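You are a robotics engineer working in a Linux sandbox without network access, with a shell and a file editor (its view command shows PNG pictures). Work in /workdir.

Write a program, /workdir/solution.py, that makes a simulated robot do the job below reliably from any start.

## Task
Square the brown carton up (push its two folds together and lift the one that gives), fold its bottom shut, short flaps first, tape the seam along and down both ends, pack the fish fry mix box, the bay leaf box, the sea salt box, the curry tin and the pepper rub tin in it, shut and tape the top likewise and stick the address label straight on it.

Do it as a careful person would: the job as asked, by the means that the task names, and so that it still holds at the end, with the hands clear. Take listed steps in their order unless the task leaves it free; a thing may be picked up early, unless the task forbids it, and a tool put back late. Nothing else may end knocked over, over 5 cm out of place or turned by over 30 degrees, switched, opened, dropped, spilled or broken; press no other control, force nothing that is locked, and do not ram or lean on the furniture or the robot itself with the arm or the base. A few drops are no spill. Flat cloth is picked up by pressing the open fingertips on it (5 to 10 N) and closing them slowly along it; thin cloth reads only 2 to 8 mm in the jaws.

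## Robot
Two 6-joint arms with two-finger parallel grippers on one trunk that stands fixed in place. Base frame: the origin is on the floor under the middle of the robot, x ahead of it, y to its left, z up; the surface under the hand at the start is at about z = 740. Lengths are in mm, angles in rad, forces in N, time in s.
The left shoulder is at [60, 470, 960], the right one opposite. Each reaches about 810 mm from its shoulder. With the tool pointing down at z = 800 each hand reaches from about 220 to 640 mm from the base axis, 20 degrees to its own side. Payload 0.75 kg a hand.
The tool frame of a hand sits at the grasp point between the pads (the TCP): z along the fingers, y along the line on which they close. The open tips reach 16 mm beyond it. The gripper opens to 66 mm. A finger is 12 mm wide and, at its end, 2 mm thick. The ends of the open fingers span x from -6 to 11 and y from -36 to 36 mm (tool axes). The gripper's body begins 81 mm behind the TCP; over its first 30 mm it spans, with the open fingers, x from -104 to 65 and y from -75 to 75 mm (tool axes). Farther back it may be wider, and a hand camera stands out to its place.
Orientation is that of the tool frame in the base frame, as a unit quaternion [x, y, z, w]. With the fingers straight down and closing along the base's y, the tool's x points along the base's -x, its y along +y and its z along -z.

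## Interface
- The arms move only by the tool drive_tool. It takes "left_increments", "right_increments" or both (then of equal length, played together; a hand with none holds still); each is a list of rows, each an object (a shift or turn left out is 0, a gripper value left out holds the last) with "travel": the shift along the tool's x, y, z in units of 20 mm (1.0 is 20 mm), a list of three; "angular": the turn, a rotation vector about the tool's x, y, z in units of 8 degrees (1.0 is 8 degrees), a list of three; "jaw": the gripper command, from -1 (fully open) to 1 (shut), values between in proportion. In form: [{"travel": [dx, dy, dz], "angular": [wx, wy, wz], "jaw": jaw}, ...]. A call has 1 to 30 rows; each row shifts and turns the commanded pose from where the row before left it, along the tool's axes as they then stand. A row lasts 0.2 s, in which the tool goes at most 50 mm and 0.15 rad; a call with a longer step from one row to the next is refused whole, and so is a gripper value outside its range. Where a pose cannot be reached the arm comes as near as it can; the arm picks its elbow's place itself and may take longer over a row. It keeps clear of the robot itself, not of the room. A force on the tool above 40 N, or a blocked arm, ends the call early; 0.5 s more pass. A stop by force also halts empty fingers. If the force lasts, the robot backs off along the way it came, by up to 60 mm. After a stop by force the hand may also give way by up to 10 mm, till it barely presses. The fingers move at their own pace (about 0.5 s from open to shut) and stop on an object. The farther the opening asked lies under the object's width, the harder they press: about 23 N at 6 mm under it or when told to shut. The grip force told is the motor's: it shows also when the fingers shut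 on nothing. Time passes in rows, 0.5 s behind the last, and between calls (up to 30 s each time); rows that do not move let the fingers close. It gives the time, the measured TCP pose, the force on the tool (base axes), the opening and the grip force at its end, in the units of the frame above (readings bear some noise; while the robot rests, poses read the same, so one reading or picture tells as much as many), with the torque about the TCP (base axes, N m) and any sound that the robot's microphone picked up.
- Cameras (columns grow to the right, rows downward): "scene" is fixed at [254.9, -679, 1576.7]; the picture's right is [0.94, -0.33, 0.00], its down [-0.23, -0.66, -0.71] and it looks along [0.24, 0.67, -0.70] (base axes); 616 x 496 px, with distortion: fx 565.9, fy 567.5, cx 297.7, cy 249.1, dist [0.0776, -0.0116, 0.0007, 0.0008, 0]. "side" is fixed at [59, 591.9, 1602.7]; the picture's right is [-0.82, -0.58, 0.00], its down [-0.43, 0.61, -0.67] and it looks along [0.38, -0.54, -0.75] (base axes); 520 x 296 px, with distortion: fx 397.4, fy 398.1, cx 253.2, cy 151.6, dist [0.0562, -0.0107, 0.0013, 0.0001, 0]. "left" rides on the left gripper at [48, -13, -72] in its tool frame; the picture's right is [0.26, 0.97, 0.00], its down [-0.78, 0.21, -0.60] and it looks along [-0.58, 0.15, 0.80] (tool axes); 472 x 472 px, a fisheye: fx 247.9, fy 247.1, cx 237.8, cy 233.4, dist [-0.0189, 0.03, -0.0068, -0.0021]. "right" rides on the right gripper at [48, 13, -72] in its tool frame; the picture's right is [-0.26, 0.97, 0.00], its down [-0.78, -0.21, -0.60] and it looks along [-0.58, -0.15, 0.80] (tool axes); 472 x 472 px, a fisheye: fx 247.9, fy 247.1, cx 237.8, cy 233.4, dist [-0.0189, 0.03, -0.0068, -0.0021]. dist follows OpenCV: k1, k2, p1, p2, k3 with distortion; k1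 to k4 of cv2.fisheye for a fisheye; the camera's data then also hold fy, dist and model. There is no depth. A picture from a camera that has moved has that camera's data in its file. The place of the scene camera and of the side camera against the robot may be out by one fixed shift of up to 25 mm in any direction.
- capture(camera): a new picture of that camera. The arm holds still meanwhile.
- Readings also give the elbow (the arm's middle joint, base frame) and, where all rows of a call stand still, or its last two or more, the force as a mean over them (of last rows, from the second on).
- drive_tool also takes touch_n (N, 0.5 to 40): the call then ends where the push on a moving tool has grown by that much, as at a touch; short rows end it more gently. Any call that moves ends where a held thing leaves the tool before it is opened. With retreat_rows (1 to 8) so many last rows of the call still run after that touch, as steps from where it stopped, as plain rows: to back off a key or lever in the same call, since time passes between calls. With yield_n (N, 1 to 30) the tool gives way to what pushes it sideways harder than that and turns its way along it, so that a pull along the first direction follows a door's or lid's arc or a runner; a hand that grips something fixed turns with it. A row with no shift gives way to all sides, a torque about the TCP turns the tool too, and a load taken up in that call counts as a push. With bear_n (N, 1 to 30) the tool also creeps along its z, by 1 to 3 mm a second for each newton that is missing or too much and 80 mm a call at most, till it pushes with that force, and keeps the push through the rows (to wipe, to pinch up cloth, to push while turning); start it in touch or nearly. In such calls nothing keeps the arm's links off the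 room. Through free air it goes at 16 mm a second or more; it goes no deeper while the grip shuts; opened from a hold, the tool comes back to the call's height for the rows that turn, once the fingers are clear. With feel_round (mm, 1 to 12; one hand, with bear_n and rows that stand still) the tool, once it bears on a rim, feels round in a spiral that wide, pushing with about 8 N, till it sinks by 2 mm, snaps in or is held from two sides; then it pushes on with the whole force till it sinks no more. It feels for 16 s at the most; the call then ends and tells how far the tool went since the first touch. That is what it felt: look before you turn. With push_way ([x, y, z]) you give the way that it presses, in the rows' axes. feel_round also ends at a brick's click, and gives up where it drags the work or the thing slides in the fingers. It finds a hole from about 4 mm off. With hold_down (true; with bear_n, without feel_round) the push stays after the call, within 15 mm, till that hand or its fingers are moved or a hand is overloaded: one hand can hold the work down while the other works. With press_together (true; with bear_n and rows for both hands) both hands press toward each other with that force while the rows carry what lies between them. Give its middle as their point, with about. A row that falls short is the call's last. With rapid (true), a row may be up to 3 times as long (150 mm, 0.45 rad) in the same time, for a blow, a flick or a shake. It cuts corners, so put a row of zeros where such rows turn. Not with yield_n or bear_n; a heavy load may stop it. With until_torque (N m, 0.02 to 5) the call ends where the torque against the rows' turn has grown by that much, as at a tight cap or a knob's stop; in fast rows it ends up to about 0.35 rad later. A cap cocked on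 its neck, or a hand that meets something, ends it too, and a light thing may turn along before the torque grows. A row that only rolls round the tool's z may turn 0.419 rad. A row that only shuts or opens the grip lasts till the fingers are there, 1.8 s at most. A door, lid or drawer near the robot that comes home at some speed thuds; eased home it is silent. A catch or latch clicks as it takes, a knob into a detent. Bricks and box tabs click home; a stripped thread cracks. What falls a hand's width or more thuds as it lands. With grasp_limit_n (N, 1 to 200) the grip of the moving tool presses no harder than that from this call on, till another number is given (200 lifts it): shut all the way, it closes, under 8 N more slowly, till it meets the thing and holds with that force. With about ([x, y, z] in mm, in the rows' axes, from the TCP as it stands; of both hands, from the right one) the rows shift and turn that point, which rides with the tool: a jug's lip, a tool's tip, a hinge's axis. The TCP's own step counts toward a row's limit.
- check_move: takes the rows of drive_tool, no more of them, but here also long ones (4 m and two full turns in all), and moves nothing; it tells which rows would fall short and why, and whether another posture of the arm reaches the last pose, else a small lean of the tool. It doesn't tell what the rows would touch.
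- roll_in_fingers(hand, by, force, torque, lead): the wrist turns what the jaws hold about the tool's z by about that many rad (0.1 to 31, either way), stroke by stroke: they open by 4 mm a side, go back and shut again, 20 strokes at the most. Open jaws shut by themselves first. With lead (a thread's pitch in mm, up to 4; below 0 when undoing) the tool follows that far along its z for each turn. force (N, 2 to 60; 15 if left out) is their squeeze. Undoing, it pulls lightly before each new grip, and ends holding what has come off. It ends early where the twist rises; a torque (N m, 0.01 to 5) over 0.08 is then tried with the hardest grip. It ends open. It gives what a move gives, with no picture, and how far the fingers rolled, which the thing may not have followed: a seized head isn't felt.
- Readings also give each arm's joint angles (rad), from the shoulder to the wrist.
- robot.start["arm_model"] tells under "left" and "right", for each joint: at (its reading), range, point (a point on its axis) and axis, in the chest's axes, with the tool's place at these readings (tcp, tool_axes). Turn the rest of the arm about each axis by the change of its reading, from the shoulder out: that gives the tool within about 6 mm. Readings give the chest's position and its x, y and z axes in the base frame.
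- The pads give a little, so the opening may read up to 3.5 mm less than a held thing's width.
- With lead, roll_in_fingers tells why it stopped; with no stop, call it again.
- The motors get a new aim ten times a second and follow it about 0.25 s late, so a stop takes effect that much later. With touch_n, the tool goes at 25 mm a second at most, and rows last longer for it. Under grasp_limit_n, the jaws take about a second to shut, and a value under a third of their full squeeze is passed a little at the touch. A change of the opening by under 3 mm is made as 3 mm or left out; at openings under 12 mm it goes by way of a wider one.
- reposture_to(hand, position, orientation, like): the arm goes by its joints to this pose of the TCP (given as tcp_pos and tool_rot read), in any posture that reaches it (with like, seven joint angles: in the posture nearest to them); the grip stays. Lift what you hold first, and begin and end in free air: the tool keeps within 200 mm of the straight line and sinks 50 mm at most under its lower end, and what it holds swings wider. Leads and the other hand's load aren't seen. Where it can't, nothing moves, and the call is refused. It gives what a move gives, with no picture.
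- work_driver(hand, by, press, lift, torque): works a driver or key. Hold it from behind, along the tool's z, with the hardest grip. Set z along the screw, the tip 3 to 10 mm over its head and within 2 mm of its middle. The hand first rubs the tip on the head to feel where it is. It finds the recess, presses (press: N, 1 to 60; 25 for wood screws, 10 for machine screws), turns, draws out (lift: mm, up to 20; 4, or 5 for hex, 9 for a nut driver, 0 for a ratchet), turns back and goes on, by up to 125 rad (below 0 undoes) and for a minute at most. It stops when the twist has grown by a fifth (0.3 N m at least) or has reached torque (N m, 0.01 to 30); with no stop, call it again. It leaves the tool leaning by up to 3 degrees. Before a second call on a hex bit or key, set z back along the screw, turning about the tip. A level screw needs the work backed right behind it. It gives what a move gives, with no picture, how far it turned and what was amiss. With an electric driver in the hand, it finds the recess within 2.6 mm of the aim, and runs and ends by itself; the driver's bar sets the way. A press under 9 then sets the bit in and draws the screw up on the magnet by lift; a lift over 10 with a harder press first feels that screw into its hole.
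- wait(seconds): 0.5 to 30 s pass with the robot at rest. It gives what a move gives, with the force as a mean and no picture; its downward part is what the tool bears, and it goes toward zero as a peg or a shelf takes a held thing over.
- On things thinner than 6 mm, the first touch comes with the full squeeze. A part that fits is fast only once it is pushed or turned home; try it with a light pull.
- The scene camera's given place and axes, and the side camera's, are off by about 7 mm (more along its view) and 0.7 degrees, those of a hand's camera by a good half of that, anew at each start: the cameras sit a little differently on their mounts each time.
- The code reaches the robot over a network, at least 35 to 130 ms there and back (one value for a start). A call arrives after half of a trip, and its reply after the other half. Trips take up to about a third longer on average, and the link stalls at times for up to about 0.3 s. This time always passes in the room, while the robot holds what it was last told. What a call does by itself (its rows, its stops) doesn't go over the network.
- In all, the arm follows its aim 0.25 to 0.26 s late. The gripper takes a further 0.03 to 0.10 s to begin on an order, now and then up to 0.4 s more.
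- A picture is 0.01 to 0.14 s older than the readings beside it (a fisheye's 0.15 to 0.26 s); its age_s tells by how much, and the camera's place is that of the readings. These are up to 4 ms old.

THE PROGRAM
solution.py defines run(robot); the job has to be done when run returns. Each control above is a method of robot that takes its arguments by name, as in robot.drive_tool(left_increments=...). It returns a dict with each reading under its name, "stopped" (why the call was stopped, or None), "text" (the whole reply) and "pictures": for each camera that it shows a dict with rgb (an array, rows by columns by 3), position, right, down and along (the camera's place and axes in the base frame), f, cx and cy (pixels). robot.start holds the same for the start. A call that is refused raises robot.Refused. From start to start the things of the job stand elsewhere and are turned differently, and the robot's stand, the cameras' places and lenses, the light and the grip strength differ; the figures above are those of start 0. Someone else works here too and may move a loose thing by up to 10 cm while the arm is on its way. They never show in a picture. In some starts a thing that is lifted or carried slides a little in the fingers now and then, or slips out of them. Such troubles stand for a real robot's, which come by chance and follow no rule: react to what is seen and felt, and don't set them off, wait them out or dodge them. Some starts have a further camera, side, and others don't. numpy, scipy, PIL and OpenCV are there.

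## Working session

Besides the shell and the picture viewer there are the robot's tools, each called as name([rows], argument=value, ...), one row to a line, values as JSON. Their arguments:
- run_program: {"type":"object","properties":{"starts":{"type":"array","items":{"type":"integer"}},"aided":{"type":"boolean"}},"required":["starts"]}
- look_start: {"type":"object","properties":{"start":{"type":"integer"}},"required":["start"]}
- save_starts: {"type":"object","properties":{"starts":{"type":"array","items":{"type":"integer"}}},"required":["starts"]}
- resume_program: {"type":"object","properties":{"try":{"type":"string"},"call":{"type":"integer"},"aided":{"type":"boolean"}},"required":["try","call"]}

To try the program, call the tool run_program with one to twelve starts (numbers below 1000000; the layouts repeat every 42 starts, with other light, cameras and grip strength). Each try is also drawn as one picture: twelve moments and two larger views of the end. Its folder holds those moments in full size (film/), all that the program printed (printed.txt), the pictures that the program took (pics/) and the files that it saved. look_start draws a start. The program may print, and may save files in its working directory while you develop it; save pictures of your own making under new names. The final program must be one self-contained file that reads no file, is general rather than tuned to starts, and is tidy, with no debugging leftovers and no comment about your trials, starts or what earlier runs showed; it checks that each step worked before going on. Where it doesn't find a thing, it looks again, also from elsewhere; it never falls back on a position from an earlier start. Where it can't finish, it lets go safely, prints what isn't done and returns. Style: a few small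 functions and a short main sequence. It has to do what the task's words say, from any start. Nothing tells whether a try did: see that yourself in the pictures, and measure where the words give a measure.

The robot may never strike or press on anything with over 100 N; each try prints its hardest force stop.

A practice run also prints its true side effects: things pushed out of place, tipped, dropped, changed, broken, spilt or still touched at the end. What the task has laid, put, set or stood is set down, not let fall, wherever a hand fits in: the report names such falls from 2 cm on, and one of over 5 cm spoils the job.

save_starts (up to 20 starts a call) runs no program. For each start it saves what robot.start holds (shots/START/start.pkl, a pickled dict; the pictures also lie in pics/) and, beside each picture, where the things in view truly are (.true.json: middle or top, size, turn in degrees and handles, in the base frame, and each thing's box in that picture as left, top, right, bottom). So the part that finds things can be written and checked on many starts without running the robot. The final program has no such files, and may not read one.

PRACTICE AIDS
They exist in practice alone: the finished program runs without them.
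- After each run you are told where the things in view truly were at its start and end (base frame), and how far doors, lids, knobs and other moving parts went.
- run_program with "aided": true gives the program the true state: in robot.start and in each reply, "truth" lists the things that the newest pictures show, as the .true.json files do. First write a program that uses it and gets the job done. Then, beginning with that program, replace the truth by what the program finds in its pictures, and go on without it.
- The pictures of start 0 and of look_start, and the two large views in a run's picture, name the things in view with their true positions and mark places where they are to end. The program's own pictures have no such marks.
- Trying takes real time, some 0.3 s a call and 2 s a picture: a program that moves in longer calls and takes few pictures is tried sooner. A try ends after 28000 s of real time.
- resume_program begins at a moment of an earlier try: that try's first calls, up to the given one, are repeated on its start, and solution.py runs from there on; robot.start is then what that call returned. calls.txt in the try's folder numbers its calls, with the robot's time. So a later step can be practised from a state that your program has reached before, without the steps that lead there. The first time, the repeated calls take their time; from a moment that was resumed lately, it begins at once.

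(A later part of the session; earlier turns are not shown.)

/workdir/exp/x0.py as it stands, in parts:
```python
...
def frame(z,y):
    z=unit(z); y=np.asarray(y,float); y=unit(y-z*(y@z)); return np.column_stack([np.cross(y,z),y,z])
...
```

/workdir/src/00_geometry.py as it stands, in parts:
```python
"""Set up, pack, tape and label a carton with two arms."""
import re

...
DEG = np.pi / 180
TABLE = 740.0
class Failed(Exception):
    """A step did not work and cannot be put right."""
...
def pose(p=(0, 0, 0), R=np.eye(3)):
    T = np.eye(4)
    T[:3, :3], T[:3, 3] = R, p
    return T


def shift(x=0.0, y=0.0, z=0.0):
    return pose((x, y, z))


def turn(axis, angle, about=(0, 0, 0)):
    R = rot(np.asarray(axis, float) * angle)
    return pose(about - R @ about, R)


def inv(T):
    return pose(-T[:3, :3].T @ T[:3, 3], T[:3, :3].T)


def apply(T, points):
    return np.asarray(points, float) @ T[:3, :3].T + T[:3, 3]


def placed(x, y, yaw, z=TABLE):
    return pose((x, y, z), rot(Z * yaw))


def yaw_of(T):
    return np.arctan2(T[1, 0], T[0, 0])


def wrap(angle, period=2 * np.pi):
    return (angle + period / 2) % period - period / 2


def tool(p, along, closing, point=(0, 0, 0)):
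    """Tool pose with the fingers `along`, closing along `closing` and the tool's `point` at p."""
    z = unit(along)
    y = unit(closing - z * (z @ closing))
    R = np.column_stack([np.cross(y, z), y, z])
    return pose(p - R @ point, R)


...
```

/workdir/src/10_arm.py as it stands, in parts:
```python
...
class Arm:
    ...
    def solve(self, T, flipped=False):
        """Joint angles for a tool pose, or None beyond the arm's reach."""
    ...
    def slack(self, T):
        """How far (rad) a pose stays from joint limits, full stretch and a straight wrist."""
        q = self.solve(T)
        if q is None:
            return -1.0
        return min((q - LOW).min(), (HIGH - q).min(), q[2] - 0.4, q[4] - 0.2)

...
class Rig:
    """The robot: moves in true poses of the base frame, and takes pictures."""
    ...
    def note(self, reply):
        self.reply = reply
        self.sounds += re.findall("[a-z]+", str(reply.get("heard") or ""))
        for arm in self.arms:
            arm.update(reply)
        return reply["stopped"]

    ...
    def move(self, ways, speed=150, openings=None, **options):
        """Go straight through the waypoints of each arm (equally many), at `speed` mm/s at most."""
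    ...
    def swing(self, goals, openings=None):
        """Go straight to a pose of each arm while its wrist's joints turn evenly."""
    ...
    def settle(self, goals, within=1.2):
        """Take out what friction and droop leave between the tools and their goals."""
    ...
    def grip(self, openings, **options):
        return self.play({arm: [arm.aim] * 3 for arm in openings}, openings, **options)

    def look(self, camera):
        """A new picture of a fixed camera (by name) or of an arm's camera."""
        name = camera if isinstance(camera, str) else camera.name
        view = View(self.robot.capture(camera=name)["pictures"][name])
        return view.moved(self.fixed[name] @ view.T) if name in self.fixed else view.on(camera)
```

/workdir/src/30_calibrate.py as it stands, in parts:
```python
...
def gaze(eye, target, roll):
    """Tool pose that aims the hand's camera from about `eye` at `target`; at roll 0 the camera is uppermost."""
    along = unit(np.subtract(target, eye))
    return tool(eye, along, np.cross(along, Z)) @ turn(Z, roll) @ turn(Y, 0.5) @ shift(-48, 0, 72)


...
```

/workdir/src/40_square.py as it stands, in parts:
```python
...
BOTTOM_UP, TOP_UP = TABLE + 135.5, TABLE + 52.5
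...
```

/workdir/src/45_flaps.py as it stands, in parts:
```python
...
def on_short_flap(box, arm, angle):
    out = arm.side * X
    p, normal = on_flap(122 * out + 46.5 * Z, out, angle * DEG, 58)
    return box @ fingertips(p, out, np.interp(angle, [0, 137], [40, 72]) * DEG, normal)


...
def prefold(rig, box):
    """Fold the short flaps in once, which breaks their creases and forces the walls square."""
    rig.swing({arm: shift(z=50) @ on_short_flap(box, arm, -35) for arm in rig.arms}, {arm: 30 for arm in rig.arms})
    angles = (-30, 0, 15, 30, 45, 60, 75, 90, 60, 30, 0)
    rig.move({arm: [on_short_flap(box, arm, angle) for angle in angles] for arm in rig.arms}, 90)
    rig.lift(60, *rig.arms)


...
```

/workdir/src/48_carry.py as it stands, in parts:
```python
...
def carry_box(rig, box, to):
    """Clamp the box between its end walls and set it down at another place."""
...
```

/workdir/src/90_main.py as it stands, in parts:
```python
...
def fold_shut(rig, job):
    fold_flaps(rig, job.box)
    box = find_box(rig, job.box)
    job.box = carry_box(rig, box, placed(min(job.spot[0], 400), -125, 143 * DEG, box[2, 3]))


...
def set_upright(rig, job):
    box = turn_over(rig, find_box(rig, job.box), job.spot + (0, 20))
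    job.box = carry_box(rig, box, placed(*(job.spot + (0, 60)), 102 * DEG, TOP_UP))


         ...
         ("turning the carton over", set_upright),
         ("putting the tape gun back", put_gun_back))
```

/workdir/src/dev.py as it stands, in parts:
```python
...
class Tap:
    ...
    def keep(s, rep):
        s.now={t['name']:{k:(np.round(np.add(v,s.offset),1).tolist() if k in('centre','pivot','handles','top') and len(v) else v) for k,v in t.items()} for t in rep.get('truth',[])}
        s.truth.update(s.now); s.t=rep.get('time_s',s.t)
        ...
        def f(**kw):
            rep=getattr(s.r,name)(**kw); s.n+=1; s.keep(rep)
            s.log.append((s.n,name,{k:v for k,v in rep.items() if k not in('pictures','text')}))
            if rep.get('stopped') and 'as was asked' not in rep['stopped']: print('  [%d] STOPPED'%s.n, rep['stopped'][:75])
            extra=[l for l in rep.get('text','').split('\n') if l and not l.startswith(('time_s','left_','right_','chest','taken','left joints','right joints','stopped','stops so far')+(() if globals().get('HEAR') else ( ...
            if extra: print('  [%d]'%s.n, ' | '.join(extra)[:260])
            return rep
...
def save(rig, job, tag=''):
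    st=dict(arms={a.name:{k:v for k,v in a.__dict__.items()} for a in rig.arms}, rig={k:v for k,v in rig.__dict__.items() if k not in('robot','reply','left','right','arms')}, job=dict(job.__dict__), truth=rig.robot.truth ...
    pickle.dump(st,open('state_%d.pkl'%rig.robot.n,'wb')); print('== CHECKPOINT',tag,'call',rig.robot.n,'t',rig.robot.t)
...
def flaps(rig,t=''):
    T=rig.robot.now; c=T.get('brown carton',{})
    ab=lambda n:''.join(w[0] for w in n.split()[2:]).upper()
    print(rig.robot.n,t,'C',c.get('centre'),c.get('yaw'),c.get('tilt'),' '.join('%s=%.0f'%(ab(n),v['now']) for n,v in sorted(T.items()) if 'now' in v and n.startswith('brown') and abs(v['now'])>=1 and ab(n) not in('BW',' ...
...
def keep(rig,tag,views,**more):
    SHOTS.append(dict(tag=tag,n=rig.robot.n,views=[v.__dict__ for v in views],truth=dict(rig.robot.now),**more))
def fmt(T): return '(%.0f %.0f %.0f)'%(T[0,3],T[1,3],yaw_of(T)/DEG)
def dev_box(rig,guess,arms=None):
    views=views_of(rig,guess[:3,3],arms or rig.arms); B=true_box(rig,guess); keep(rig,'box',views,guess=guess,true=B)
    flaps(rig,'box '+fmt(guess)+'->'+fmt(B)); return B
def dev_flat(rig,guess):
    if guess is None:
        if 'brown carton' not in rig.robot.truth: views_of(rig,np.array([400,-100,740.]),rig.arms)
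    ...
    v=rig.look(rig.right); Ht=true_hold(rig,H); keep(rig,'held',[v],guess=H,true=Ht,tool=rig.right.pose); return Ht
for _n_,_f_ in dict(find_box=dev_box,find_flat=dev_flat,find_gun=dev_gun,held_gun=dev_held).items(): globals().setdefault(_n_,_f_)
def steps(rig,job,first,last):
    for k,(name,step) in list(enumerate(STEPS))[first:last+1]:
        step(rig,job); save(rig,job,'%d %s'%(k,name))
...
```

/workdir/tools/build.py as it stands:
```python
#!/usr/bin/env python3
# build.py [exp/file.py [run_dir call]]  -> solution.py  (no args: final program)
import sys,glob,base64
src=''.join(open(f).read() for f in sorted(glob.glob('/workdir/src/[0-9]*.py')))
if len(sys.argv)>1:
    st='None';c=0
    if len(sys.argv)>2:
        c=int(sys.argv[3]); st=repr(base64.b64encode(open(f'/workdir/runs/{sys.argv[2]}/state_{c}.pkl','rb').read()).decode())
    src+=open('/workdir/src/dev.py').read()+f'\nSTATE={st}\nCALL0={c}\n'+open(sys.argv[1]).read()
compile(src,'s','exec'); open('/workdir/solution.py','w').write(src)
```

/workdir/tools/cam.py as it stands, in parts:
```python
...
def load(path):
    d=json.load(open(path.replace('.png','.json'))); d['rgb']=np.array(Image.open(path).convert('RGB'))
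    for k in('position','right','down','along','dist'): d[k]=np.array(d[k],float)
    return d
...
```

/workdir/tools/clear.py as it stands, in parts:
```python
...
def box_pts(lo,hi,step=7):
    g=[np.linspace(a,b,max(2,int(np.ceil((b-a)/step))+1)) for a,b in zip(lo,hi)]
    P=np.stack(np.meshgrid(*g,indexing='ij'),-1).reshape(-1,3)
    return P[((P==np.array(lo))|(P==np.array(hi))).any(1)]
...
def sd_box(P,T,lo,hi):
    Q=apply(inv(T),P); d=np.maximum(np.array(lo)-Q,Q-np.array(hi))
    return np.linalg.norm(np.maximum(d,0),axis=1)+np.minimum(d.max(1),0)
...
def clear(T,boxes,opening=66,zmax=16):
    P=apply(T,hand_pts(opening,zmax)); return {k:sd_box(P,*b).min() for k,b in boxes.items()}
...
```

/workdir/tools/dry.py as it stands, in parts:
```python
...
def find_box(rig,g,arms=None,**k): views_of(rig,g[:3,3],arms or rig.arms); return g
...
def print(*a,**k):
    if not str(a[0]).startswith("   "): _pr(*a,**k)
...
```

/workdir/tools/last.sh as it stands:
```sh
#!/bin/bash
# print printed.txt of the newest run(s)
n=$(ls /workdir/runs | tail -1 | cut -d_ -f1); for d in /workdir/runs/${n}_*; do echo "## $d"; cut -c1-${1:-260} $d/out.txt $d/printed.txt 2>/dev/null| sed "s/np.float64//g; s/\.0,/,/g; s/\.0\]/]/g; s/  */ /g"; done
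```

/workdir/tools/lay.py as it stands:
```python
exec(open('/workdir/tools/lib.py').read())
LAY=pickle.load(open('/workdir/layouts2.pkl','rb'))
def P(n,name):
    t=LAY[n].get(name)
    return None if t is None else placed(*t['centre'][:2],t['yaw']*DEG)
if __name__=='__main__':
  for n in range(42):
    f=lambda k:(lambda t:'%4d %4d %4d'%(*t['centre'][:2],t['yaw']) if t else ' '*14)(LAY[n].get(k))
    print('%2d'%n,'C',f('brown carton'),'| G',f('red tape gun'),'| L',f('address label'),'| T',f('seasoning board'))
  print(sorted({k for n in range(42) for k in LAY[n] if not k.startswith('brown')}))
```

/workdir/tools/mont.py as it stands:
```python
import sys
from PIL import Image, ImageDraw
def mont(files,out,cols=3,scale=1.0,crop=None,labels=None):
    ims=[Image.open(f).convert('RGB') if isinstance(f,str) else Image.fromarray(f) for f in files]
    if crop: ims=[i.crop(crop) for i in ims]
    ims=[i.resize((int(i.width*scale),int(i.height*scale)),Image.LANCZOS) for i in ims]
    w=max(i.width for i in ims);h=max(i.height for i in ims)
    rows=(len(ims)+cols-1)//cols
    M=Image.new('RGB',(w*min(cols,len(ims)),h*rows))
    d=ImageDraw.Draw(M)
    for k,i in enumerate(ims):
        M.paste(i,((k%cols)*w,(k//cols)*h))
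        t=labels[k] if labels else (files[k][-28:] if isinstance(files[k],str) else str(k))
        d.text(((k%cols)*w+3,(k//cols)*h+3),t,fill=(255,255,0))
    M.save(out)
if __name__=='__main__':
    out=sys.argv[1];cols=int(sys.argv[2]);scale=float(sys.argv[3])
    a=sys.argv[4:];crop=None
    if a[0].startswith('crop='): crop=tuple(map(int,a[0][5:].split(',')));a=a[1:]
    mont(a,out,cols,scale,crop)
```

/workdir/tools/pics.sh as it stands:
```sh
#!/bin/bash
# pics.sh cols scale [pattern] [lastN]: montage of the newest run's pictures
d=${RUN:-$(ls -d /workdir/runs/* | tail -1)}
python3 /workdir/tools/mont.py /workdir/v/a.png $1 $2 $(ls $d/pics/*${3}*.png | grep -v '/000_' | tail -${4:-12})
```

```bash
cd /workdir; cat > src/60_pack.py <<'E'


# ---------------------------------------------------------------- packing
# Item frame: origin in the middle of its foot, x along its long side. The gripper only just fits into the box, so it
# leans to reach the far end and tilts to reach the sides; an item is set down on an edge and then lies flat.

TRAY, FLOOR = TABLE + 12, -44.5
Item = namedtuple("Item", "name size hue")
Slot = namedtuple("Slot", "x y offset lean tilt")
CURRY, PEPPER = Item("curry tin", (53, 53, 40), 14), Item("pepper rub tin", (53, 53, 40), 0)
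BAY, FISH = Item("bay leaf box", (70, 50, 30), 50), Item("fish fry mix box", (115, 55, 40), 24)
SALT = Item("sea salt box", (70, 45, 35), 105)
SLOTS = (Slot(-74, -51, 0, 33, 24), Slot(-6, -53, 0, 12, 24), Slot(70, -50, -22, 0, 24),
         Slot(-48, 42, 14, 19, 19), Slot(62, 42, -16, 0, 19))


def item_grip(item, slot):
    along = (-np.sin(slot.lean * DEG), 0, -np.cos(slot.lean * DEG))
    return tool(np.array([slot.offset, 0, item.size[2] - 12]), along, -Y, (4, 0, 10))


def picking_pose(arm, item, place, grip):
    """The most upright way to reach an item. Tilted jaws tip it on an edge as they close."""
    turns = np.arange(0, 360, 15 if item.name.endswith("tin") else 180) * DEG
    for tilts in ((0,), (-8, 8), (-15, 15), (-22, 22)):
        options = [place @ turn(Z, a) @ shift(z=-0.3 * abs(b)) @ turn(X, b * DEG, (item.size[2] - 14) * Z) @ grip
                   for a in turns for b in tilts]
        best = max(options, key=lambda T: min(arm.slack(T), arm.slack(T @ shift(z=-90))))
        if arm.slack(best) > 0.2:
            break
    return best


def pick(rig, item, guess, grip):
    """Take an item and lift it. Returns the tool's pose in the item's frame."""
    arm = rig.left
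    rig.swing({arm: picking_pose(arm, item, guess, grip) @ shift(z=-90)}, {arm: 66})
    goal = picking_pose(arm, item, find_item(rig, item, guess), grip)
    rig.move({arm: goal @ shift(z=-35)})
    rig.settle({arm: goal @ shift(z=-35)}, 2.5)
    rig.move({arm: goal}, 60)
    rig.settle({arm: goal}, 2)
    rig.grip({arm: 0})
    if abs(arm.opening - item.size[1] + 2) > 5:
        raise Failed(f"the {item.name} is not in the hand")
    rig.move({arm: shift(z=50) @ goal @ shift(z=-50)}, 100)
    return grip


def set_in(rig, box, item, slot, hold):
    """Lower the held item into its slot, till it touches the floor of the box."""
    def over(height):
        edge, rise = (0, -np.sign(slot.y) * item.size[1] / 2, 0), max(height - 120, 0)
        T = shift(slot.x + 0.3 * rise, slot.y, FLOOR + height) @ turn(X, np.sign(slot.y) * slot.tilt * DEG, edge)
        return box @ T @ turn(Y, 0.1 * rise * DEG) @ hold

    arm = rig.left
    rig.swing({arm: over(220)})
    hold = held_item(rig, item, hold)
    rig.move({arm: over(135)})
    rig.settle({arm: over(135)}, 2)
    rig.move({arm: over(50)}, 80)
    rig.settle({arm: over(50)}, 2)
    rig.move({arm: over(-12)}, 25, touch_n=7)
    print("   set", apply(inv(over(0)), arm.pose[:3, 3]), arm.force)
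    rig.grip({arm: min(item.size[1] + 14, 66)})
    rig.move({arm: [over(height) for height in (40, 130, 220)]}, 100)


def pack(rig, job):
    places = find_items(rig)
    tins = sorted((CURRY, PEPPER), key=lambda tin: -np.linalg.norm(places[tin][:3, 3] - rig.left.shoulder))
    for item, slot in zip((*tins, BAY, FISH, SALT), SLOTS):
        hold = pick(rig, item, places[item], item_grip(item, slot))
        job.box = find_box(rig, job.box, [rig.right])
        set_in(rig, job.box, item, slot, hold)
E
sed -i 's/^import re$/import re\nfrom collections import namedtuple/' src/00_geometry.py
cat > tools/dry_more.py <<'E'
def find_items(rig): return {i:find_item(rig,i,None) for i in(CURRY,PEPPER,BAY,FISH,SALT)}
def find_item(rig,i,g): t=LAY[cur[0]][i.name]; return placed(*t['centre'][:2],t['yaw']*DEG,TRAY)
def held_item(rig,i,H): return H
E
cat > /tmp/a.py <<'E'
exec(open('/workdir/tools/lay.py').read().split("if __name__")[0]); exec(open('/workdir/tools/clear.py').read())
# tray pose from the items
R=[];L=LAY if isinstance(LAY,dict) else dict(enumerate(LAY))
def fr(l): t=l['curry tin']; return placed(*t['centre'][:2],t['yaw']*DEG)
for n,l in L.items():
    if 'seasoning board' in l: R.append(apply(inv(fr(l)),l['seasoning board']['centre'])[:2]); sz=l['seasoning board']['size']
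print(np.mean(R,0),np.std(R,0),sz)
TR={n:fr(l)@shift(*np.mean(R,0)) for n,l in L.items()}
arm=AL
def over(box,item,slot,height):
    edge, rise = (0, -np.sign(slot.y) * item.size[1] / 2, 0), max(height - 120, 0)
    T = shift(slot.x + 0.3 * rise, slot.y, FLOOR + height) @ turn(X, np.sign(slot.y) * slot.tilt * DEG, edge)
    return box @ T @ turn(Y, 0.1 * rise * DEG) @ item_grip(item,slot)
BP=box_pts((-124,-89,-50),(124,89,-45),12)
for x in(350,365,380):
  for y in(-25,-40,-55):
    o=[]
    for az in(102,112,122,140):
        b=placed(x,y,az*DEG,TOP_UP)
        c=sorted(round(sd_box(apply(b,BP),T,(-sz[0]/2,-sz[1]/2,-50),(sz[0]/2,sz[1]/2,50)).min()) for T in TR.values())
        s=[min(arm.slack(over(b,i,s,h)) for h in(0,60,130,220)) for i,s in zip((CURRY,PEPPER,BAY,FISH,SALT),SLOTS)]
        o.append('az%d sl %.2f@%d tray %s'%(az,min(s),np.argmin(s),c[:2]))
    print(x,y,' | '.join(o))
E
python3 /tmp/a.py
```

```text
[-55.04   5.07] [0.35 0.38] [210.0, 300.0, 12.0]
350 -25 az102 sl 0.19@0 tray [6, 8] | az112 sl 0.29@0 tray [-1, 1] | az122 sl 0.29@0 tray [-6, -2] | az140 sl 0.24@0 tray [-4, 11]
350 -40 az102 sl 0.22@3 tray [19, 23] | az112 sl 0.25@3 tray [14, 16] | az122 sl 0.24@0 tray [9, 13] | az140 sl 0.19@0 tray [11, 26]
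350 -55 az102 sl 0.15@3 tray [34, 38] | az112 sl 0.19@3 tray [29, 31] | az122 sl 0.19@0 tray [24, 26] | az140 sl 0.12@0 tray [26, 41]
365 -25 az102 sl 0.21@0 tray [7, 7] | az112 sl 0.26@3 tray [-1, 0] | az122 sl 0.27@0 tray [-6, -4] | az140 sl 0.22@0 tray [-4, 11]
365 -40 az102 sl 0.17@3 tray [19, 22] | az112 sl 0.21@3 tray [12, 15] | az122 sl 0.22@0 tray [9, 10] | az140 sl 0.15@0 tray [11, 26]
365 -55 az102 sl 0.07@3 tray [34, 37] | az112 sl 0.14@3 tray [26, 30] | az122 sl 0.16@0 tray [24, 25] | az140 sl -0.02@1 tray [26, 41]
380 -25 az102 sl 0.19@3 tray [6, 7] | az112 sl 0.23@3 tray [-1, 1] | az122 sl 0.24@0 tray [-5, -4] | az140 sl 0.19@0 tray [-3, 9]
380 -40 az102 sl 0.12@3 tray [20, 21] | az112 sl 0.16@3 tray [14, 14] | az122 sl 0.19@0 tray [10, 11] | az140 sl 0.12@0 tray [12, 20]
380 -55 az102 sl -1.00@3 tray [34, 36] | az112 sl 0.05@3 tray [27, 29] | az122 sl 0.12@0 tray [25, 26] | az140 sl -1.00@1 tray [27, 34]
```

```bash
cd /workdir; python3 - <<'E'
s=open('/tmp/a.py').read().split('for x in(350')[0]
exec(s)
b=placed(358,-34,110*DEG,TOP_UP)
for i,s in zip((CURRY,PEPPER,BAY,FISH,SALT),SLOTS): print(i.name,[(round(arm.slack(over(b,i,s,h)),2)) for h in(0,60,130,220)],arm.solve(over(b,i,s,0)))
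E
```

```text
[-55.04   5.07] [0.35 0.38] [210.0, 300.0, 12.0]
curry tin [np.float64(0.28), np.float64(0.38), np.float64(0.49), np.float64(0.38)] [ 1.09  0.94  1.11 -0.58  0.5   0.17]
pepper rub tin [np.float64(0.32), np.float64(0.41), np.float64(0.51), np.float64(0.8)] [ 1.11  0.91  1.1  -0.48  0.92  0.09]
bay leaf box [np.float64(0.34), np.float64(0.44), np.float64(0.55), np.float64(0.84)] [ 1.1   0.88  1.17 -0.47  1.09  0.11]
fish fry mix box [np.float64(0.24), np.float64(0.33), np.float64(0.42), np.float64(0.72)] [ 0.97  0.98  0.95  0.47  1.   -0.41]
sea salt box [np.float64(0.3), np.float64(0.38), np.float64(0.48), np.float64(0.73)] [ 0.96  0.93  1.04  0.33  1.28 -0.38]
```

```bash
cd /workdir; python3 - <<'E'
p='/workdir/src/90_main.py'; s=open(p).read()
s=s.replace("""    job.box = carry_box(rig, box, placed(*(job.spot + (0, 60)), 102 * DEG, TOP_UP))
""","""    job.box = carry_box(rig, box, placed(360, -38, 106 * DEG, TOP_UP))


def fold_top(rig, job):
    prefold(rig, find_box(rig, job.box))
    job.box = find_box(rig, job.box)
    fold_shut(rig, job)
""")
s=s.replace("""         ("putting the tape gun back""","""         ("packing", pack),
         ("folding the top shut", fold_top),
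         ("taping the top", tape_shut),
         ("putting the tape gun back""")
open(p,'w').write(s)
p='/workdir/src/dev.py'; s=open(p).read()
s=s.replace("for _n_,_f_ in dict(","""def true_item(rig,i):
    t=rig.robot.truth[i.name]; return placed(*t['centre'][:2],t['yaw']*DEG,t['centre'][2]-i.size[2]/2)
def dev_items(rig):
    rig.swing({rig.left:gaze(np.array([400,330,1120.]),(480,335,750),np.pi)}); rig.note(rig.robot.wait(seconds=0.5)); v=rig.look(rig.left); keep(rig,'items',[v])
    return {i:true_item(rig,i) for i in(CURRY,PEPPER,BAY,FISH,SALT)}
def dev_item(rig,i,guess):
    v=rig.look(rig.left); keep(rig,'item',[v],guess=guess,name=i.name); return true_item(rig,i)
def dev_held_item(rig,i,H):
    v=rig.look(rig.left); keep(rig,'helditem',[v],guess=H,name=i.name,tool=rig.left.pose); t=rig.robot.now.get(i.name)
    print(rig.robot.n,i.name,'open',rig.left.opening,'in hand off',t and apply(H@inv(rig.left.pose),t['centre'])-(0,0,i.size[2]/2),'F',rig.left.force); return H
def packed(rig,box):
    print('   packed',[(i.name[:4],apply(inv(box),t['centre']).round().astype(int).tolist(),round(wrap(t['yaw']*DEG-yaw_of(box),np.pi)/DEG),t['tilt']) for i in(CURRY,PEPPER,BAY,FISH,SALT) for t in[rig.robot.now.get(i.name)] if t and abs(apply(inv(box),t['centre'])[:2]).max()<125])
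for _n_,_f_ in dict(find_items=dev_items,find_item=dev_item,held_item=dev_held_item,""")
s=s.replace("""flaps(rig,'box '+fmt(guess)+'->'+fmt(B)); return B""","""flaps(rig,'box '+fmt(guess)+'->'+fmt(B))
    if guess[2,3]<830 and abs(yaw_of(B)/DEG-106)<12: packed(rig,B)
    return B""")
open(p,'w').write(s)
E
python3 tools/dry.py
```

```text
packing 41 [(0, 'curry tin is not in the hand'), (1, 'curry tin is not in the hand'), (2, 'pepper rub tin is not in the hand')]
time 276
near feel_table:50L {(29, 'season'): 4, (3, 'pepper'): 7, (40, 'season'): 7}
```

```bash
cd /workdir; cat >> tools/dry_more.py <<'E'
_grip=Rig.grip
def _g(s,o,**k):
    r=_grip(s,o,**k); f=sys._getframe(1)
    if 'item' in f.f_locals: s.left.opening=f.f_locals['item'].size[1]-2
    return r
Rig.grip=_g
E
python3 tools/dry.py
```

```text
time 575
prefold:56L 41 {0: '0.13 wr', 1: '0.13 wr', 2: '0.13 wr', 3: '0.13 wr'} keep-out 0 {}
pick:41L 1 {28: '0.06 +2'} keep-out 0 {}
_g:6L 1 {28: '0.06 +2'} keep-out 0 {}
pick:46L 1 {28: '0.12 +2'} keep-out 0 {}
near _g:6L {(5, 'pepper'): -3, (10, 'pepper'): -3, (11, 'curry '): -3}
near feel_table:50L {(29, 'season'): 4, (3, 'pepper'): 7, (40, 'season'): 7}
near fold_flaps:66L {(6, 'fish f'): -7, (29, 'fish f'): -7, (8, 'fish f'): -3}
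near fold_flaps:69L {(6, 'fish f'): -2, (13, 'fish f'): -2, (29, 'fish f'): -2}
near carry_box:25R {(38, 'addres'): 6}
near carry_box:26R {(38, 'addres'): -1}
```

```bash
cd /workdir; sed -i 's/np.interp(angle, \[0, 137\], \[40, 72\])/np.interp(angle, [0, 137], [46, 72])/' src/45_flaps.py; sed -i 's/placed(min(job.spot\[0\], 400), -125, 143/placed(min(job.spot[0], 400), -125 if box[2, 3] > TOP_UP else -100, 143/' src/90_main.py; python3 tools/dry.py 38 12 35 28 | grep -v "_g\|fold_flaps"
cat > exp/pk1.py <<'E'
def experiment(rig,job):
    job.box=carry_box(rig,job.box,placed(360,-38,106*DEG,TOP_UP)); save(rig,job,'spot')
    steps(rig,job,6,6); job.box=find_box(rig,job.box); save(rig,job,'looked')
    t=rig.robot.truth['address label']; Lb=placed(*t['centre'][:2],t['yaw']*DEG,815); c=Lb[:3,3]; R=rig.right
    for eye in((-150,0,120),(-40,0,200),(-90,-130,50),(-170,0,15)):
        T=gaze(c+eye,c-(30,0,0),0 if eye[2]<100 else np.pi); print(R.slack(T))
        if R.slack(T)>0: rig.swing({R:T}); keep(rig,'label',[rig.look(R)])
    rig.swing({R:gaze(np.array([520,-130,960.]),(680,-130,800),0)}); keep(rig,'sheet',[rig.look(R)])
E
python3 tools/build.py exp/pk1.py 081_start71 202
```

```text
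time 587
prefold:56L 4 {38: '0.14 wr', 12: '0.14 wr', 35: '0.14 wr', 28: '0.14 wr'} keep-out 0 {}
pick:41L 1 {28: '0.06 +2'} keep-out 0 {}
pick:46L 1 {28: '0.12 +2'} keep-out 0 {}
near carry_box:26R {(38, 'addres'): 8}
```

resume_program(try="081_start71", call=202, aided=true)

```text
start 71: the program ran to its end; ended at 376 s after 20 calls; force stops 0; side effects: pepper rub tin was let fall 3 cm into its place; picture: runs/082_start71/film.png
truly, at the start (base frame, mm): brown carton middle [409.0, -17.0, 742.0], turned -92.0 degrees; fish fry mix box middle [386.0, 238.0, 772.0], turned 113.0 degrees; brown carton inside top [364.0, -16.0, 828.0], turned -92.0 degrees; bay leaf box middle [497.0, 226.0, 767.0], turned 113.0 degrees; sea salt box middle [551.0, 356.0, 769.0], turned 113.0 degrees; curry tin middle [461.0, 325.0, 772.0], turned 110.0 degrees; pepper rub tin middle [587.0, 257.0, 772.0], turned 110.0 degrees; address label middle [653.0, -472.0, 815.0], turned -76.0 degrees; brown carton front bottom flap middle [315.0, -14.0, 742.0], turned to 0.0 degrees (shut 90.0, open 0.0); brown carton back bottom flap middle [310.0, -184.0, 752.0], turned to 0.0 degrees (shut 90.0, open 0.0); brown carton left bottom flap middle [320.0, 21.0, 749.0], turned to 0.0 degrees (shut 90.0, open 0.0); brown carton back wall middle [404.0, -187.0, 752.0], turned to 178.0 degrees (shut 90.0, open 0.0); brown carton left wall middle [410.0, 18.0, 749.0], turned to 2.0 degrees (shut 90.0, open 0.0); seasoning board middle [475.0, 271.0, 746.0], turned 110.0 degrees; brown carton front top flap middle [502.0, -20.0, 742.0], turned to 0.0 degrees (shut 90.0, open 0.0); brown carton back top flap middle [497.0, -190.0, 752.0], turned to 0.0 degrees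 (shut 90.0, open 0.0)
truly, at the end (base frame, mm): brown carton middle [445.0, -14.0, 792.0], turned -75.0 degrees; fish fry mix box middle [386.0, 238.0, 772.0], turned 113.0 degrees; brown carton inside top [362.0, -36.0, 748.0], turned -75.0 degrees; bay leaf box middle [497.0, 226.0, 767.0], turned 113.0 degrees; sea salt box middle [551.0, 356.0, 769.0], turned 113.0 degrees; curry tin middle [461.0, 325.0, 772.0], turned 110.0 degrees; pepper rub tin middle [570.0, 258.0, 772.0], turned 109.0 degrees; address label middle [653.0, -472.0, 815.0], turned -76.0 degrees; seasoning board middle [475.0, 271.0, 746.0], turned 110.0 degrees; brown carton right top flap middle [393.0, -154.0, 882.0], turned to -0.8 degrees (shut 90.0, open 0.0); brown carton back top flap middle [277.0, -57.0, 886.0], turned to 0.2 degrees (shut 90.0, open 0.0); brown carton right wall middle [393.0, -153.0, 792.0], turned to 90.5 degrees (shut 90.0, open 0.0); brown carton back wall middle [277.0, -57.0, 792.0], turned to 89.5 degrees (shut 90.0, open 0.0); brown carton left top flap middle [330.0, 82.0, 882.0], turned to 0.1 degrees (shut 90.0, open 0.0); brown carton front top flap middle [445.0, -14.0, 886.0], turned to -0.0 degrees (shut 90.0, open 0.0); brown carton left wall middle [330.0, 82.0, 792.0], turned to 90.5 degrees (shut 90.0, open 0.0)
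truly, parts that move: brown carton front bottom flap turns from 90 (shut) to 0 (open) degrees: 0 at the start, 0 to 90.3 on the way, 90.1 at the end; brown carton back bottom flap turns from 90 (shut) to 0 (open) degrees: 0 at the start, -1.9 to 90.3 on the way, 90.1 at the end; brown carton left bottom flap turns from 90 (shut) to 0 (open) degrees: 0 at the start, 0 to 90.6 on the way, 89.8 at the end; brown carton back wall turns from 90 (shut) to 0 (open) degrees: 178 at the start, 45 to 178 on the way, 89.5 at the end; brown carton left wall turns from 90 (shut) to 0 (open) degrees: 2 at the start, 2 to 135 on the way, 90.5 at the end; brown carton front top flap turns from 90 (shut) to 0 (open) degrees: 0 at the start, -4.8 to 12.5 on the way, -0 at the end; brown carton back top flap turns from 90 (shut) to 0 (open) degrees: 0 at the start, -0.2 to 6 on the way, 0.2 at the end; brown carton left top flap turns from 90 (shut) to 0 (open) degrees: 0 at the start, -1 to 0.2 on the way, 0.1 at the end
```

```bash
cd /workdir; tools/last.sh 200
```

```text
## /workdir/runs/082_start71
211 box (360 -38 106)->(365 -38 105) C None None None LBF=90 LW=90 RBF=90
 packed []
== CHECKPOINT spot call 211 t 361.7
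 [222] STOPPED stopped in row 5 (left hand): the held thing left the tool; the commanded p
222 FAILED C None None None LW=90 RBF=90
 line 1194, in experiment
 line 1182, in steps
 line 997, in pack
 line 969, in pick
 line 263, in move
 line 1082, in _p
 line 250, in play
<run_path>.Failed: stopped in row 5 (left hand): the held thing left the tool; the commanded pose is now the measured one

== CHECKPOINT end call 222 t 376.2
min slack {}
```

```bash
cd /workdir; python3 - <<'E'
import pickle,numpy as np
np.set_printoptions(precision=1,suppress=True,linewidth=200)
for n,name,r in pickle.load(open(f'/workdir/runs/082_start71/log.pkl','rb')):
    if n>=213: print(n,name,r.get('left_tcp_pos'),r.get('left_opening'),r.get('left_grip_force'),r.get('left_contact_force'),[ (t['centre'],t['tilt']) for t in r.get('truth',[]) if 'pepper' in t['name']],r.get('heard'))
E
python3 tools/mont.py v/a.png 2 1.2 $(ls runs/082_start71/pics/*left.png | tail -2) ;  python3 tools/mont.py v/b.png 2 2 crop=150,150,400,320 runs/082_start71/film/1[01]*.png
```

```text
213 wait [412.3, 338.3, 1045.0] 0.0 25.2 [-9.5, 2.2, -4.0] [([587.0, 257.0, 772.0], 0)] None
214 capture None None None None [([587.0, 257.0, 772.0], 0)] None
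215 drive_tool [541.6, 253.7, 873.9] 65.4 0.0 [1.1, 0.4, 2.8] [([587.0, 257.0, 772.0], 0)] None
216 capture None None None None [([587.0, 257.0, 772.0], 0)] None
217 drive_tool [564.9, 262.7, 822.8] 65.4 0.1 [-8.1, 5.0, 2.1] [([587.0, 257.0, 772.0], 0)] None
218 drive_tool [570.6, 261.5, 822.1] 65.4 0.0 [-7.2, 4.7, 2.9] [([587.0, 257.0, 772.0], 0)] None
219 drive_tool [582.3, 267.5, 793.9] 65.4 0.0 [-8.3, 4.0, 2.9] [([587.0, 257.0, 772.0], 0)] None
220 drive_tool [588.5, 269.8, 792.2] 65.4 0.0 [-8.3, 3.7, 1.9] [([587.0, 257.0, 772.0], 0)] None
221 drive_tool [590.1, 269.1, 792.6] 51.7 32.9 [-3.1, 2.0, 2.8] [([587.0, 260.0, 772.0], 0)] None
222 drive_tool [560.0, 262.3, 875.7] 0.0 25.9 [-2.5, 2.1, 0.0] [([570.0, 258.0, 772.0], 0)] None
```

View /workdir/v/a.png

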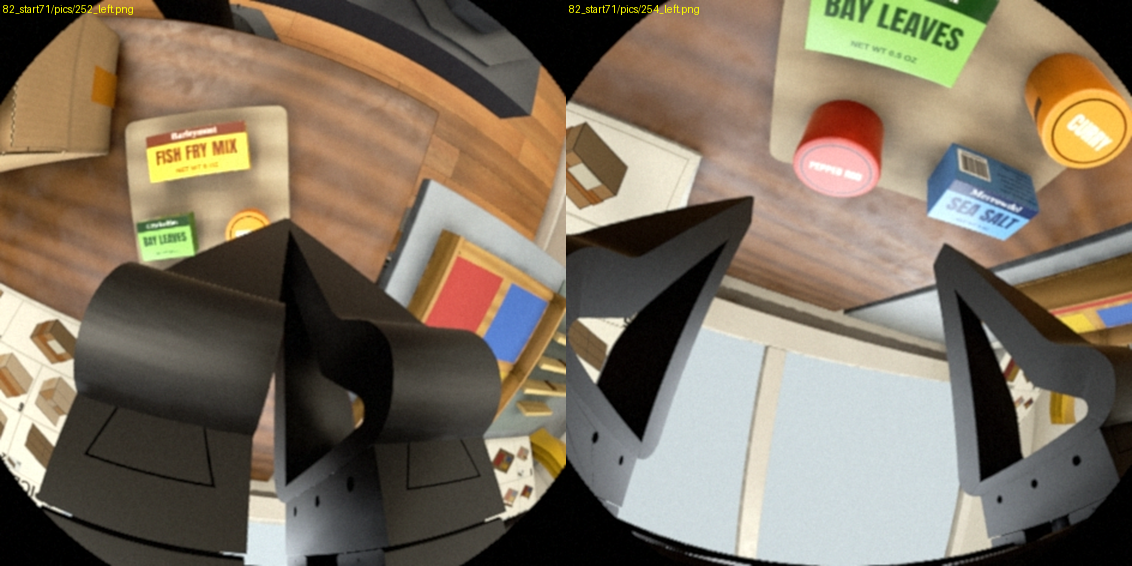

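```bash
cd /workdir; cat > exp/pk2.py <<'E'
def experiment(rig,job):
    arm=rig.left; places=find_items(rig)
    for item,slot in((PEPPER,SLOTS[0]),(PEPPER,SLOTS[0]),(CURRY,SLOTS[1]),(FISH,SLOTS[3])):
        grip=item_grip(item,slot)
        rig.swing({arm:picking_pose(arm,item,true_item(rig,item),grip)@shift(z=-90)},{arm:66})
        place=find_item(rig,item,None); goal=picking_pose(arm,item,place,grip)
        rig.move({arm: goal @ shift(z=-35)}); rig.settle({arm: goal @ shift(z=-35)}, 2.5); rig.move({arm: goal}, 60); rig.settle({arm: goal}, 2)
        rig.grip({arm:0}); H=grip; held_item(rig,item,H)
        try:
            for z in(15,40,90):
                rig.move({arm:shift(z=z)@goal},100); held_item(rig,item,H)
            rig.move({arm:shift(z=2)@goal},100)
        except Failed as e: print(e)
        rig.grip({arm:66}); rig.move({arm:goal@shift(z=-90)})
E
python3 - <<'E'
p='/workdir/src/dev.py'; s=open(p).read()
s=s.replace("rig.swing({rig.left:gaze(np.array([400,330,1120.]),(480,335,750),np.pi)})","rig.swing({rig.left:gaze(np.array([400,330,1120.]),(600,335,750),np.pi)},{rig.left:66})")
s=s.replace("apply(H@inv(rig.left.pose),t['centre'])-(0,0,i.size[2]/2),'F'","apply(H@inv(rig.left.pose),t['centre'])-(0,0,i.size[2]/2),t and t['tilt'],'F'")
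open(p,'w').write(s)
E
python3 tools/build.py exp/pk2.py 082_start71 211
```

```text
(no output)
```

resume_program(try="082_start71", call=211, aided=true)

```text
start 71: the program ran to its end; ended at 430 s after 67 calls; force stops 1, the hardest at 41 N; side effects: parcel fry mix is still touched; picture: runs/083_start71/film.png
truly, at the start (base frame, mm): brown carton middle [409.0, -17.0, 742.0], turned -92.0 degrees; fish fry mix box middle [386.0, 238.0, 772.0], turned 113.0 degrees; brown carton inside top [364.0, -16.0, 828.0], turned -92.0 degrees; bay leaf box middle [497.0, 226.0, 767.0], turned 113.0 degrees; sea salt box middle [551.0, 356.0, 769.0], turned 113.0 degrees; curry tin middle [461.0, 325.0, 772.0], turned 110.0 degrees; pepper rub tin middle [587.0, 257.0, 772.0], turned 110.0 degrees; address label middle [653.0, -472.0, 815.0], turned -76.0 degrees; brown carton front bottom flap middle [315.0, -14.0, 742.0], turned to 0.0 degrees (shut 90.0, open 0.0); brown carton back bottom flap middle [310.0, -184.0, 752.0], turned to 0.0 degrees (shut 90.0, open 0.0); brown carton left bottom flap middle [320.0, 21.0, 749.0], turned to 0.0 degrees (shut 90.0, open 0.0); brown carton back wall middle [404.0, -187.0, 752.0], turned to 178.0 degrees (shut 90.0, open 0.0); brown carton left wall middle [410.0, 18.0, 749.0], turned to 2.0 degrees (shut 90.0, open 0.0); seasoning board middle [475.0, 271.0, 746.0], turned 110.0 degrees; brown carton front top flap middle [502.0, -20.0, 742.0], turned to 0.0 degrees (shut 90.0, open 0.0); brown carton back top flap middle [497.0, -190.0, 752.0], turned to 0.0 degrees (shut 90.0, open 0.0)
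truly, at the end (base frame, mm): brown carton middle [445.0, -14.0, 792.0], turned -75.0 degrees; fish fry mix box middle [387.0, 245.0, 784.0], turned 113.0 degrees; brown carton inside top [362.0, -36.0, 748.0], turned -75.0 degrees; bay leaf box middle [497.0, 226.0, 767.0], turned 113.0 degrees; sea salt box middle [551.0, 356.0, 769.0], turned 113.0 degrees; curry tin middle [456.0, 324.0, 772.0], turned 111.0 degrees; pepper rub tin middle [582.0, 262.0, 772.0], turned 111.0 degrees; address label middle [653.0, -472.0, 815.0], turned -76.0 degrees; seasoning board middle [475.0, 271.0, 746.0], turned 110.0 degrees; brown carton left wall middle [330.0, 82.0, 792.0], turned to 90.5 degrees (shut 90.0, open 0.0); brown carton left top flap middle [330.0, 82.0, 882.0], turned to 0.1 degrees (shut 90.0, open 0.0); brown carton right top flap middle [393.0, -154.0, 882.0], turned to -0.8 degrees (shut 90.0, open 0.0); brown carton left bottom flap middle [341.0, 41.0, 745.0], turned to 89.8 degrees (shut 90.0, open 0.0); brown carton back top flap middle [277.0, -57.0, 886.0], turned to 0.2 degrees (shut 90.0, open 0.0); brown carton right wall middle [393.0, -153.0, 792.0], turned to 90.5 degrees (shut 90.0, open 0.0); brown carton front bottom flap middle [404.0, -25.0, 742.0], turned to 90.1 degrees (shut 90.0, open 0.0)
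truly, parts that move: brown carton front bottom flap turns from 90 (shut) to 0 (open) degrees: 0 at the start, 0 to 90.1 on the way, 90.1 at the end; brown carton back bottom flap turns from 90 (shut) to 0 (open) degrees: 0 at the start, 0 to 90.1 on the way, 90.1 at the end; brown carton left bottom flap turns from 90 (shut) to 0 (open) degrees: 0 at the start, 0 to 89.8 on the way, 89.8 at the end; brown carton back wall turns from 90 (shut) to 0 (open) degrees: 178 at the start, 89.5 to 178 on the way, 89.5 at the end; brown carton left wall turns from 90 (shut) to 0 (open) degrees: 2 at the start, 2 to 90.5 on the way, 90.5 at the end; brown carton front top flap turns from 90 (shut) to 0 (open) degrees: 0 at the start, 0 to 0 on the way, -0 at the end; brown carton back top flap turns from 90 (shut) to 0 (open) degrees: 0 at the start, 0 to 0.2 on the way, 0.2 at the end; brown carton left top flap turns from 90 (shut) to 0 (open) degrees: 0.1 at the start, 0.1 to 0.1 on the way, 0.1 at the end
```

```bash
cd /workdir; tools/last.sh 200; tools/pics.sh 4 0.6 left 30
```

```text
## /workdir/runs/083_start71
222 pepper rub tin open 51.7 in hand off [ 0.5 -3.4 -0.4] 0 F [-5.7 3.2 2.8]
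224 pepper rub tin open 51.7 in hand off [ 0.4 -4.6 0.4] 1 F [ 8.4 -4.9 -6.5]
226 pepper rub tin open 51.7 in hand off [-0.5 -4.1 -0.5] 1 F [ 7.5 -3.4 -5.3]
228 pepper rub tin open 51.7 in hand off [-0.1 -3.6 -0.3] 2 F [ 0.9 0.1 -5.9]
239 pepper rub tin open 51.7 in hand off [ 0.8 -3.8 -0.8] 0 F [-5.9 2.2 1.7]
241 pepper rub tin open 51.7 in hand off [ 0.3 -3.8 -0.1] 1 F [ 8.7 -5.9 -5.7]
243 pepper rub tin open 51.7 in hand off [ 0.7 -3.6 -0. ] 1 F [ 4.3 -2.4 -5.6]
245 pepper rub tin open 51.7 in hand off [ 0.5 -4.2 -0.8] 2 F [ 0.1 0.4 -6.1]
259 curry tin open 51.7 in hand off [-1.5 4.6 0.1] 0 F [-7.1 2. 1. ]
261 curry tin open 51.7 in hand off [-1.4 5.9 1. ] 1 F [ 7.7 -2.3 -4.6]
263 curry tin open 51.7 in hand off [-0.9 4.8 0.5] 1 F [ 0.1 0.2 -5.9]
265 curry tin open 51.7 in hand off [-1.2 4.4 0.2] 1 F [ 0.2 -0.8 -4.9]
 [278] STOPPED stopped in row 1 (left hand): the force on the tool passed its limit at 41 
278 FAILED C [449.2, -16.4, 792] -75.0 90 FBF=90 LBF=90 LW=90
 line 1198, in experiment
 line 288, in settle
 line 1082, in _p
 line 250, in play
<run_path>.Failed: stopped in row 1 (left hand): the force on the tool passed its limit at 41 N (the readings are from after the stop); the commanded pose is now the measured one

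== CHECKPOINT end call 278 t 429.9
min slack {}
```

```bash
cd /workdir
cat > /tmp/a.py <<'E'
exec(open('/workdir/tools/lib.py').read())
ims=[];lab=[]
for d in('081_start71','081_start77'):
  for s in pickle.load(open(f'/workdir/runs/{d}/shots.pkl','rb')):
    if s['tag']=='box' and (d[-2:]=='71' or s['n']<100):
        for v in s['views']: ims.append(v['rgb']); lab.append(d[-2:]+' %d'%s['n'])
print(len(ims)); mont(ims[:20],'/workdir/v/a.png',5,0.62,labels=lab)
E
python3 /tmp/a.py
```

```text
19
```

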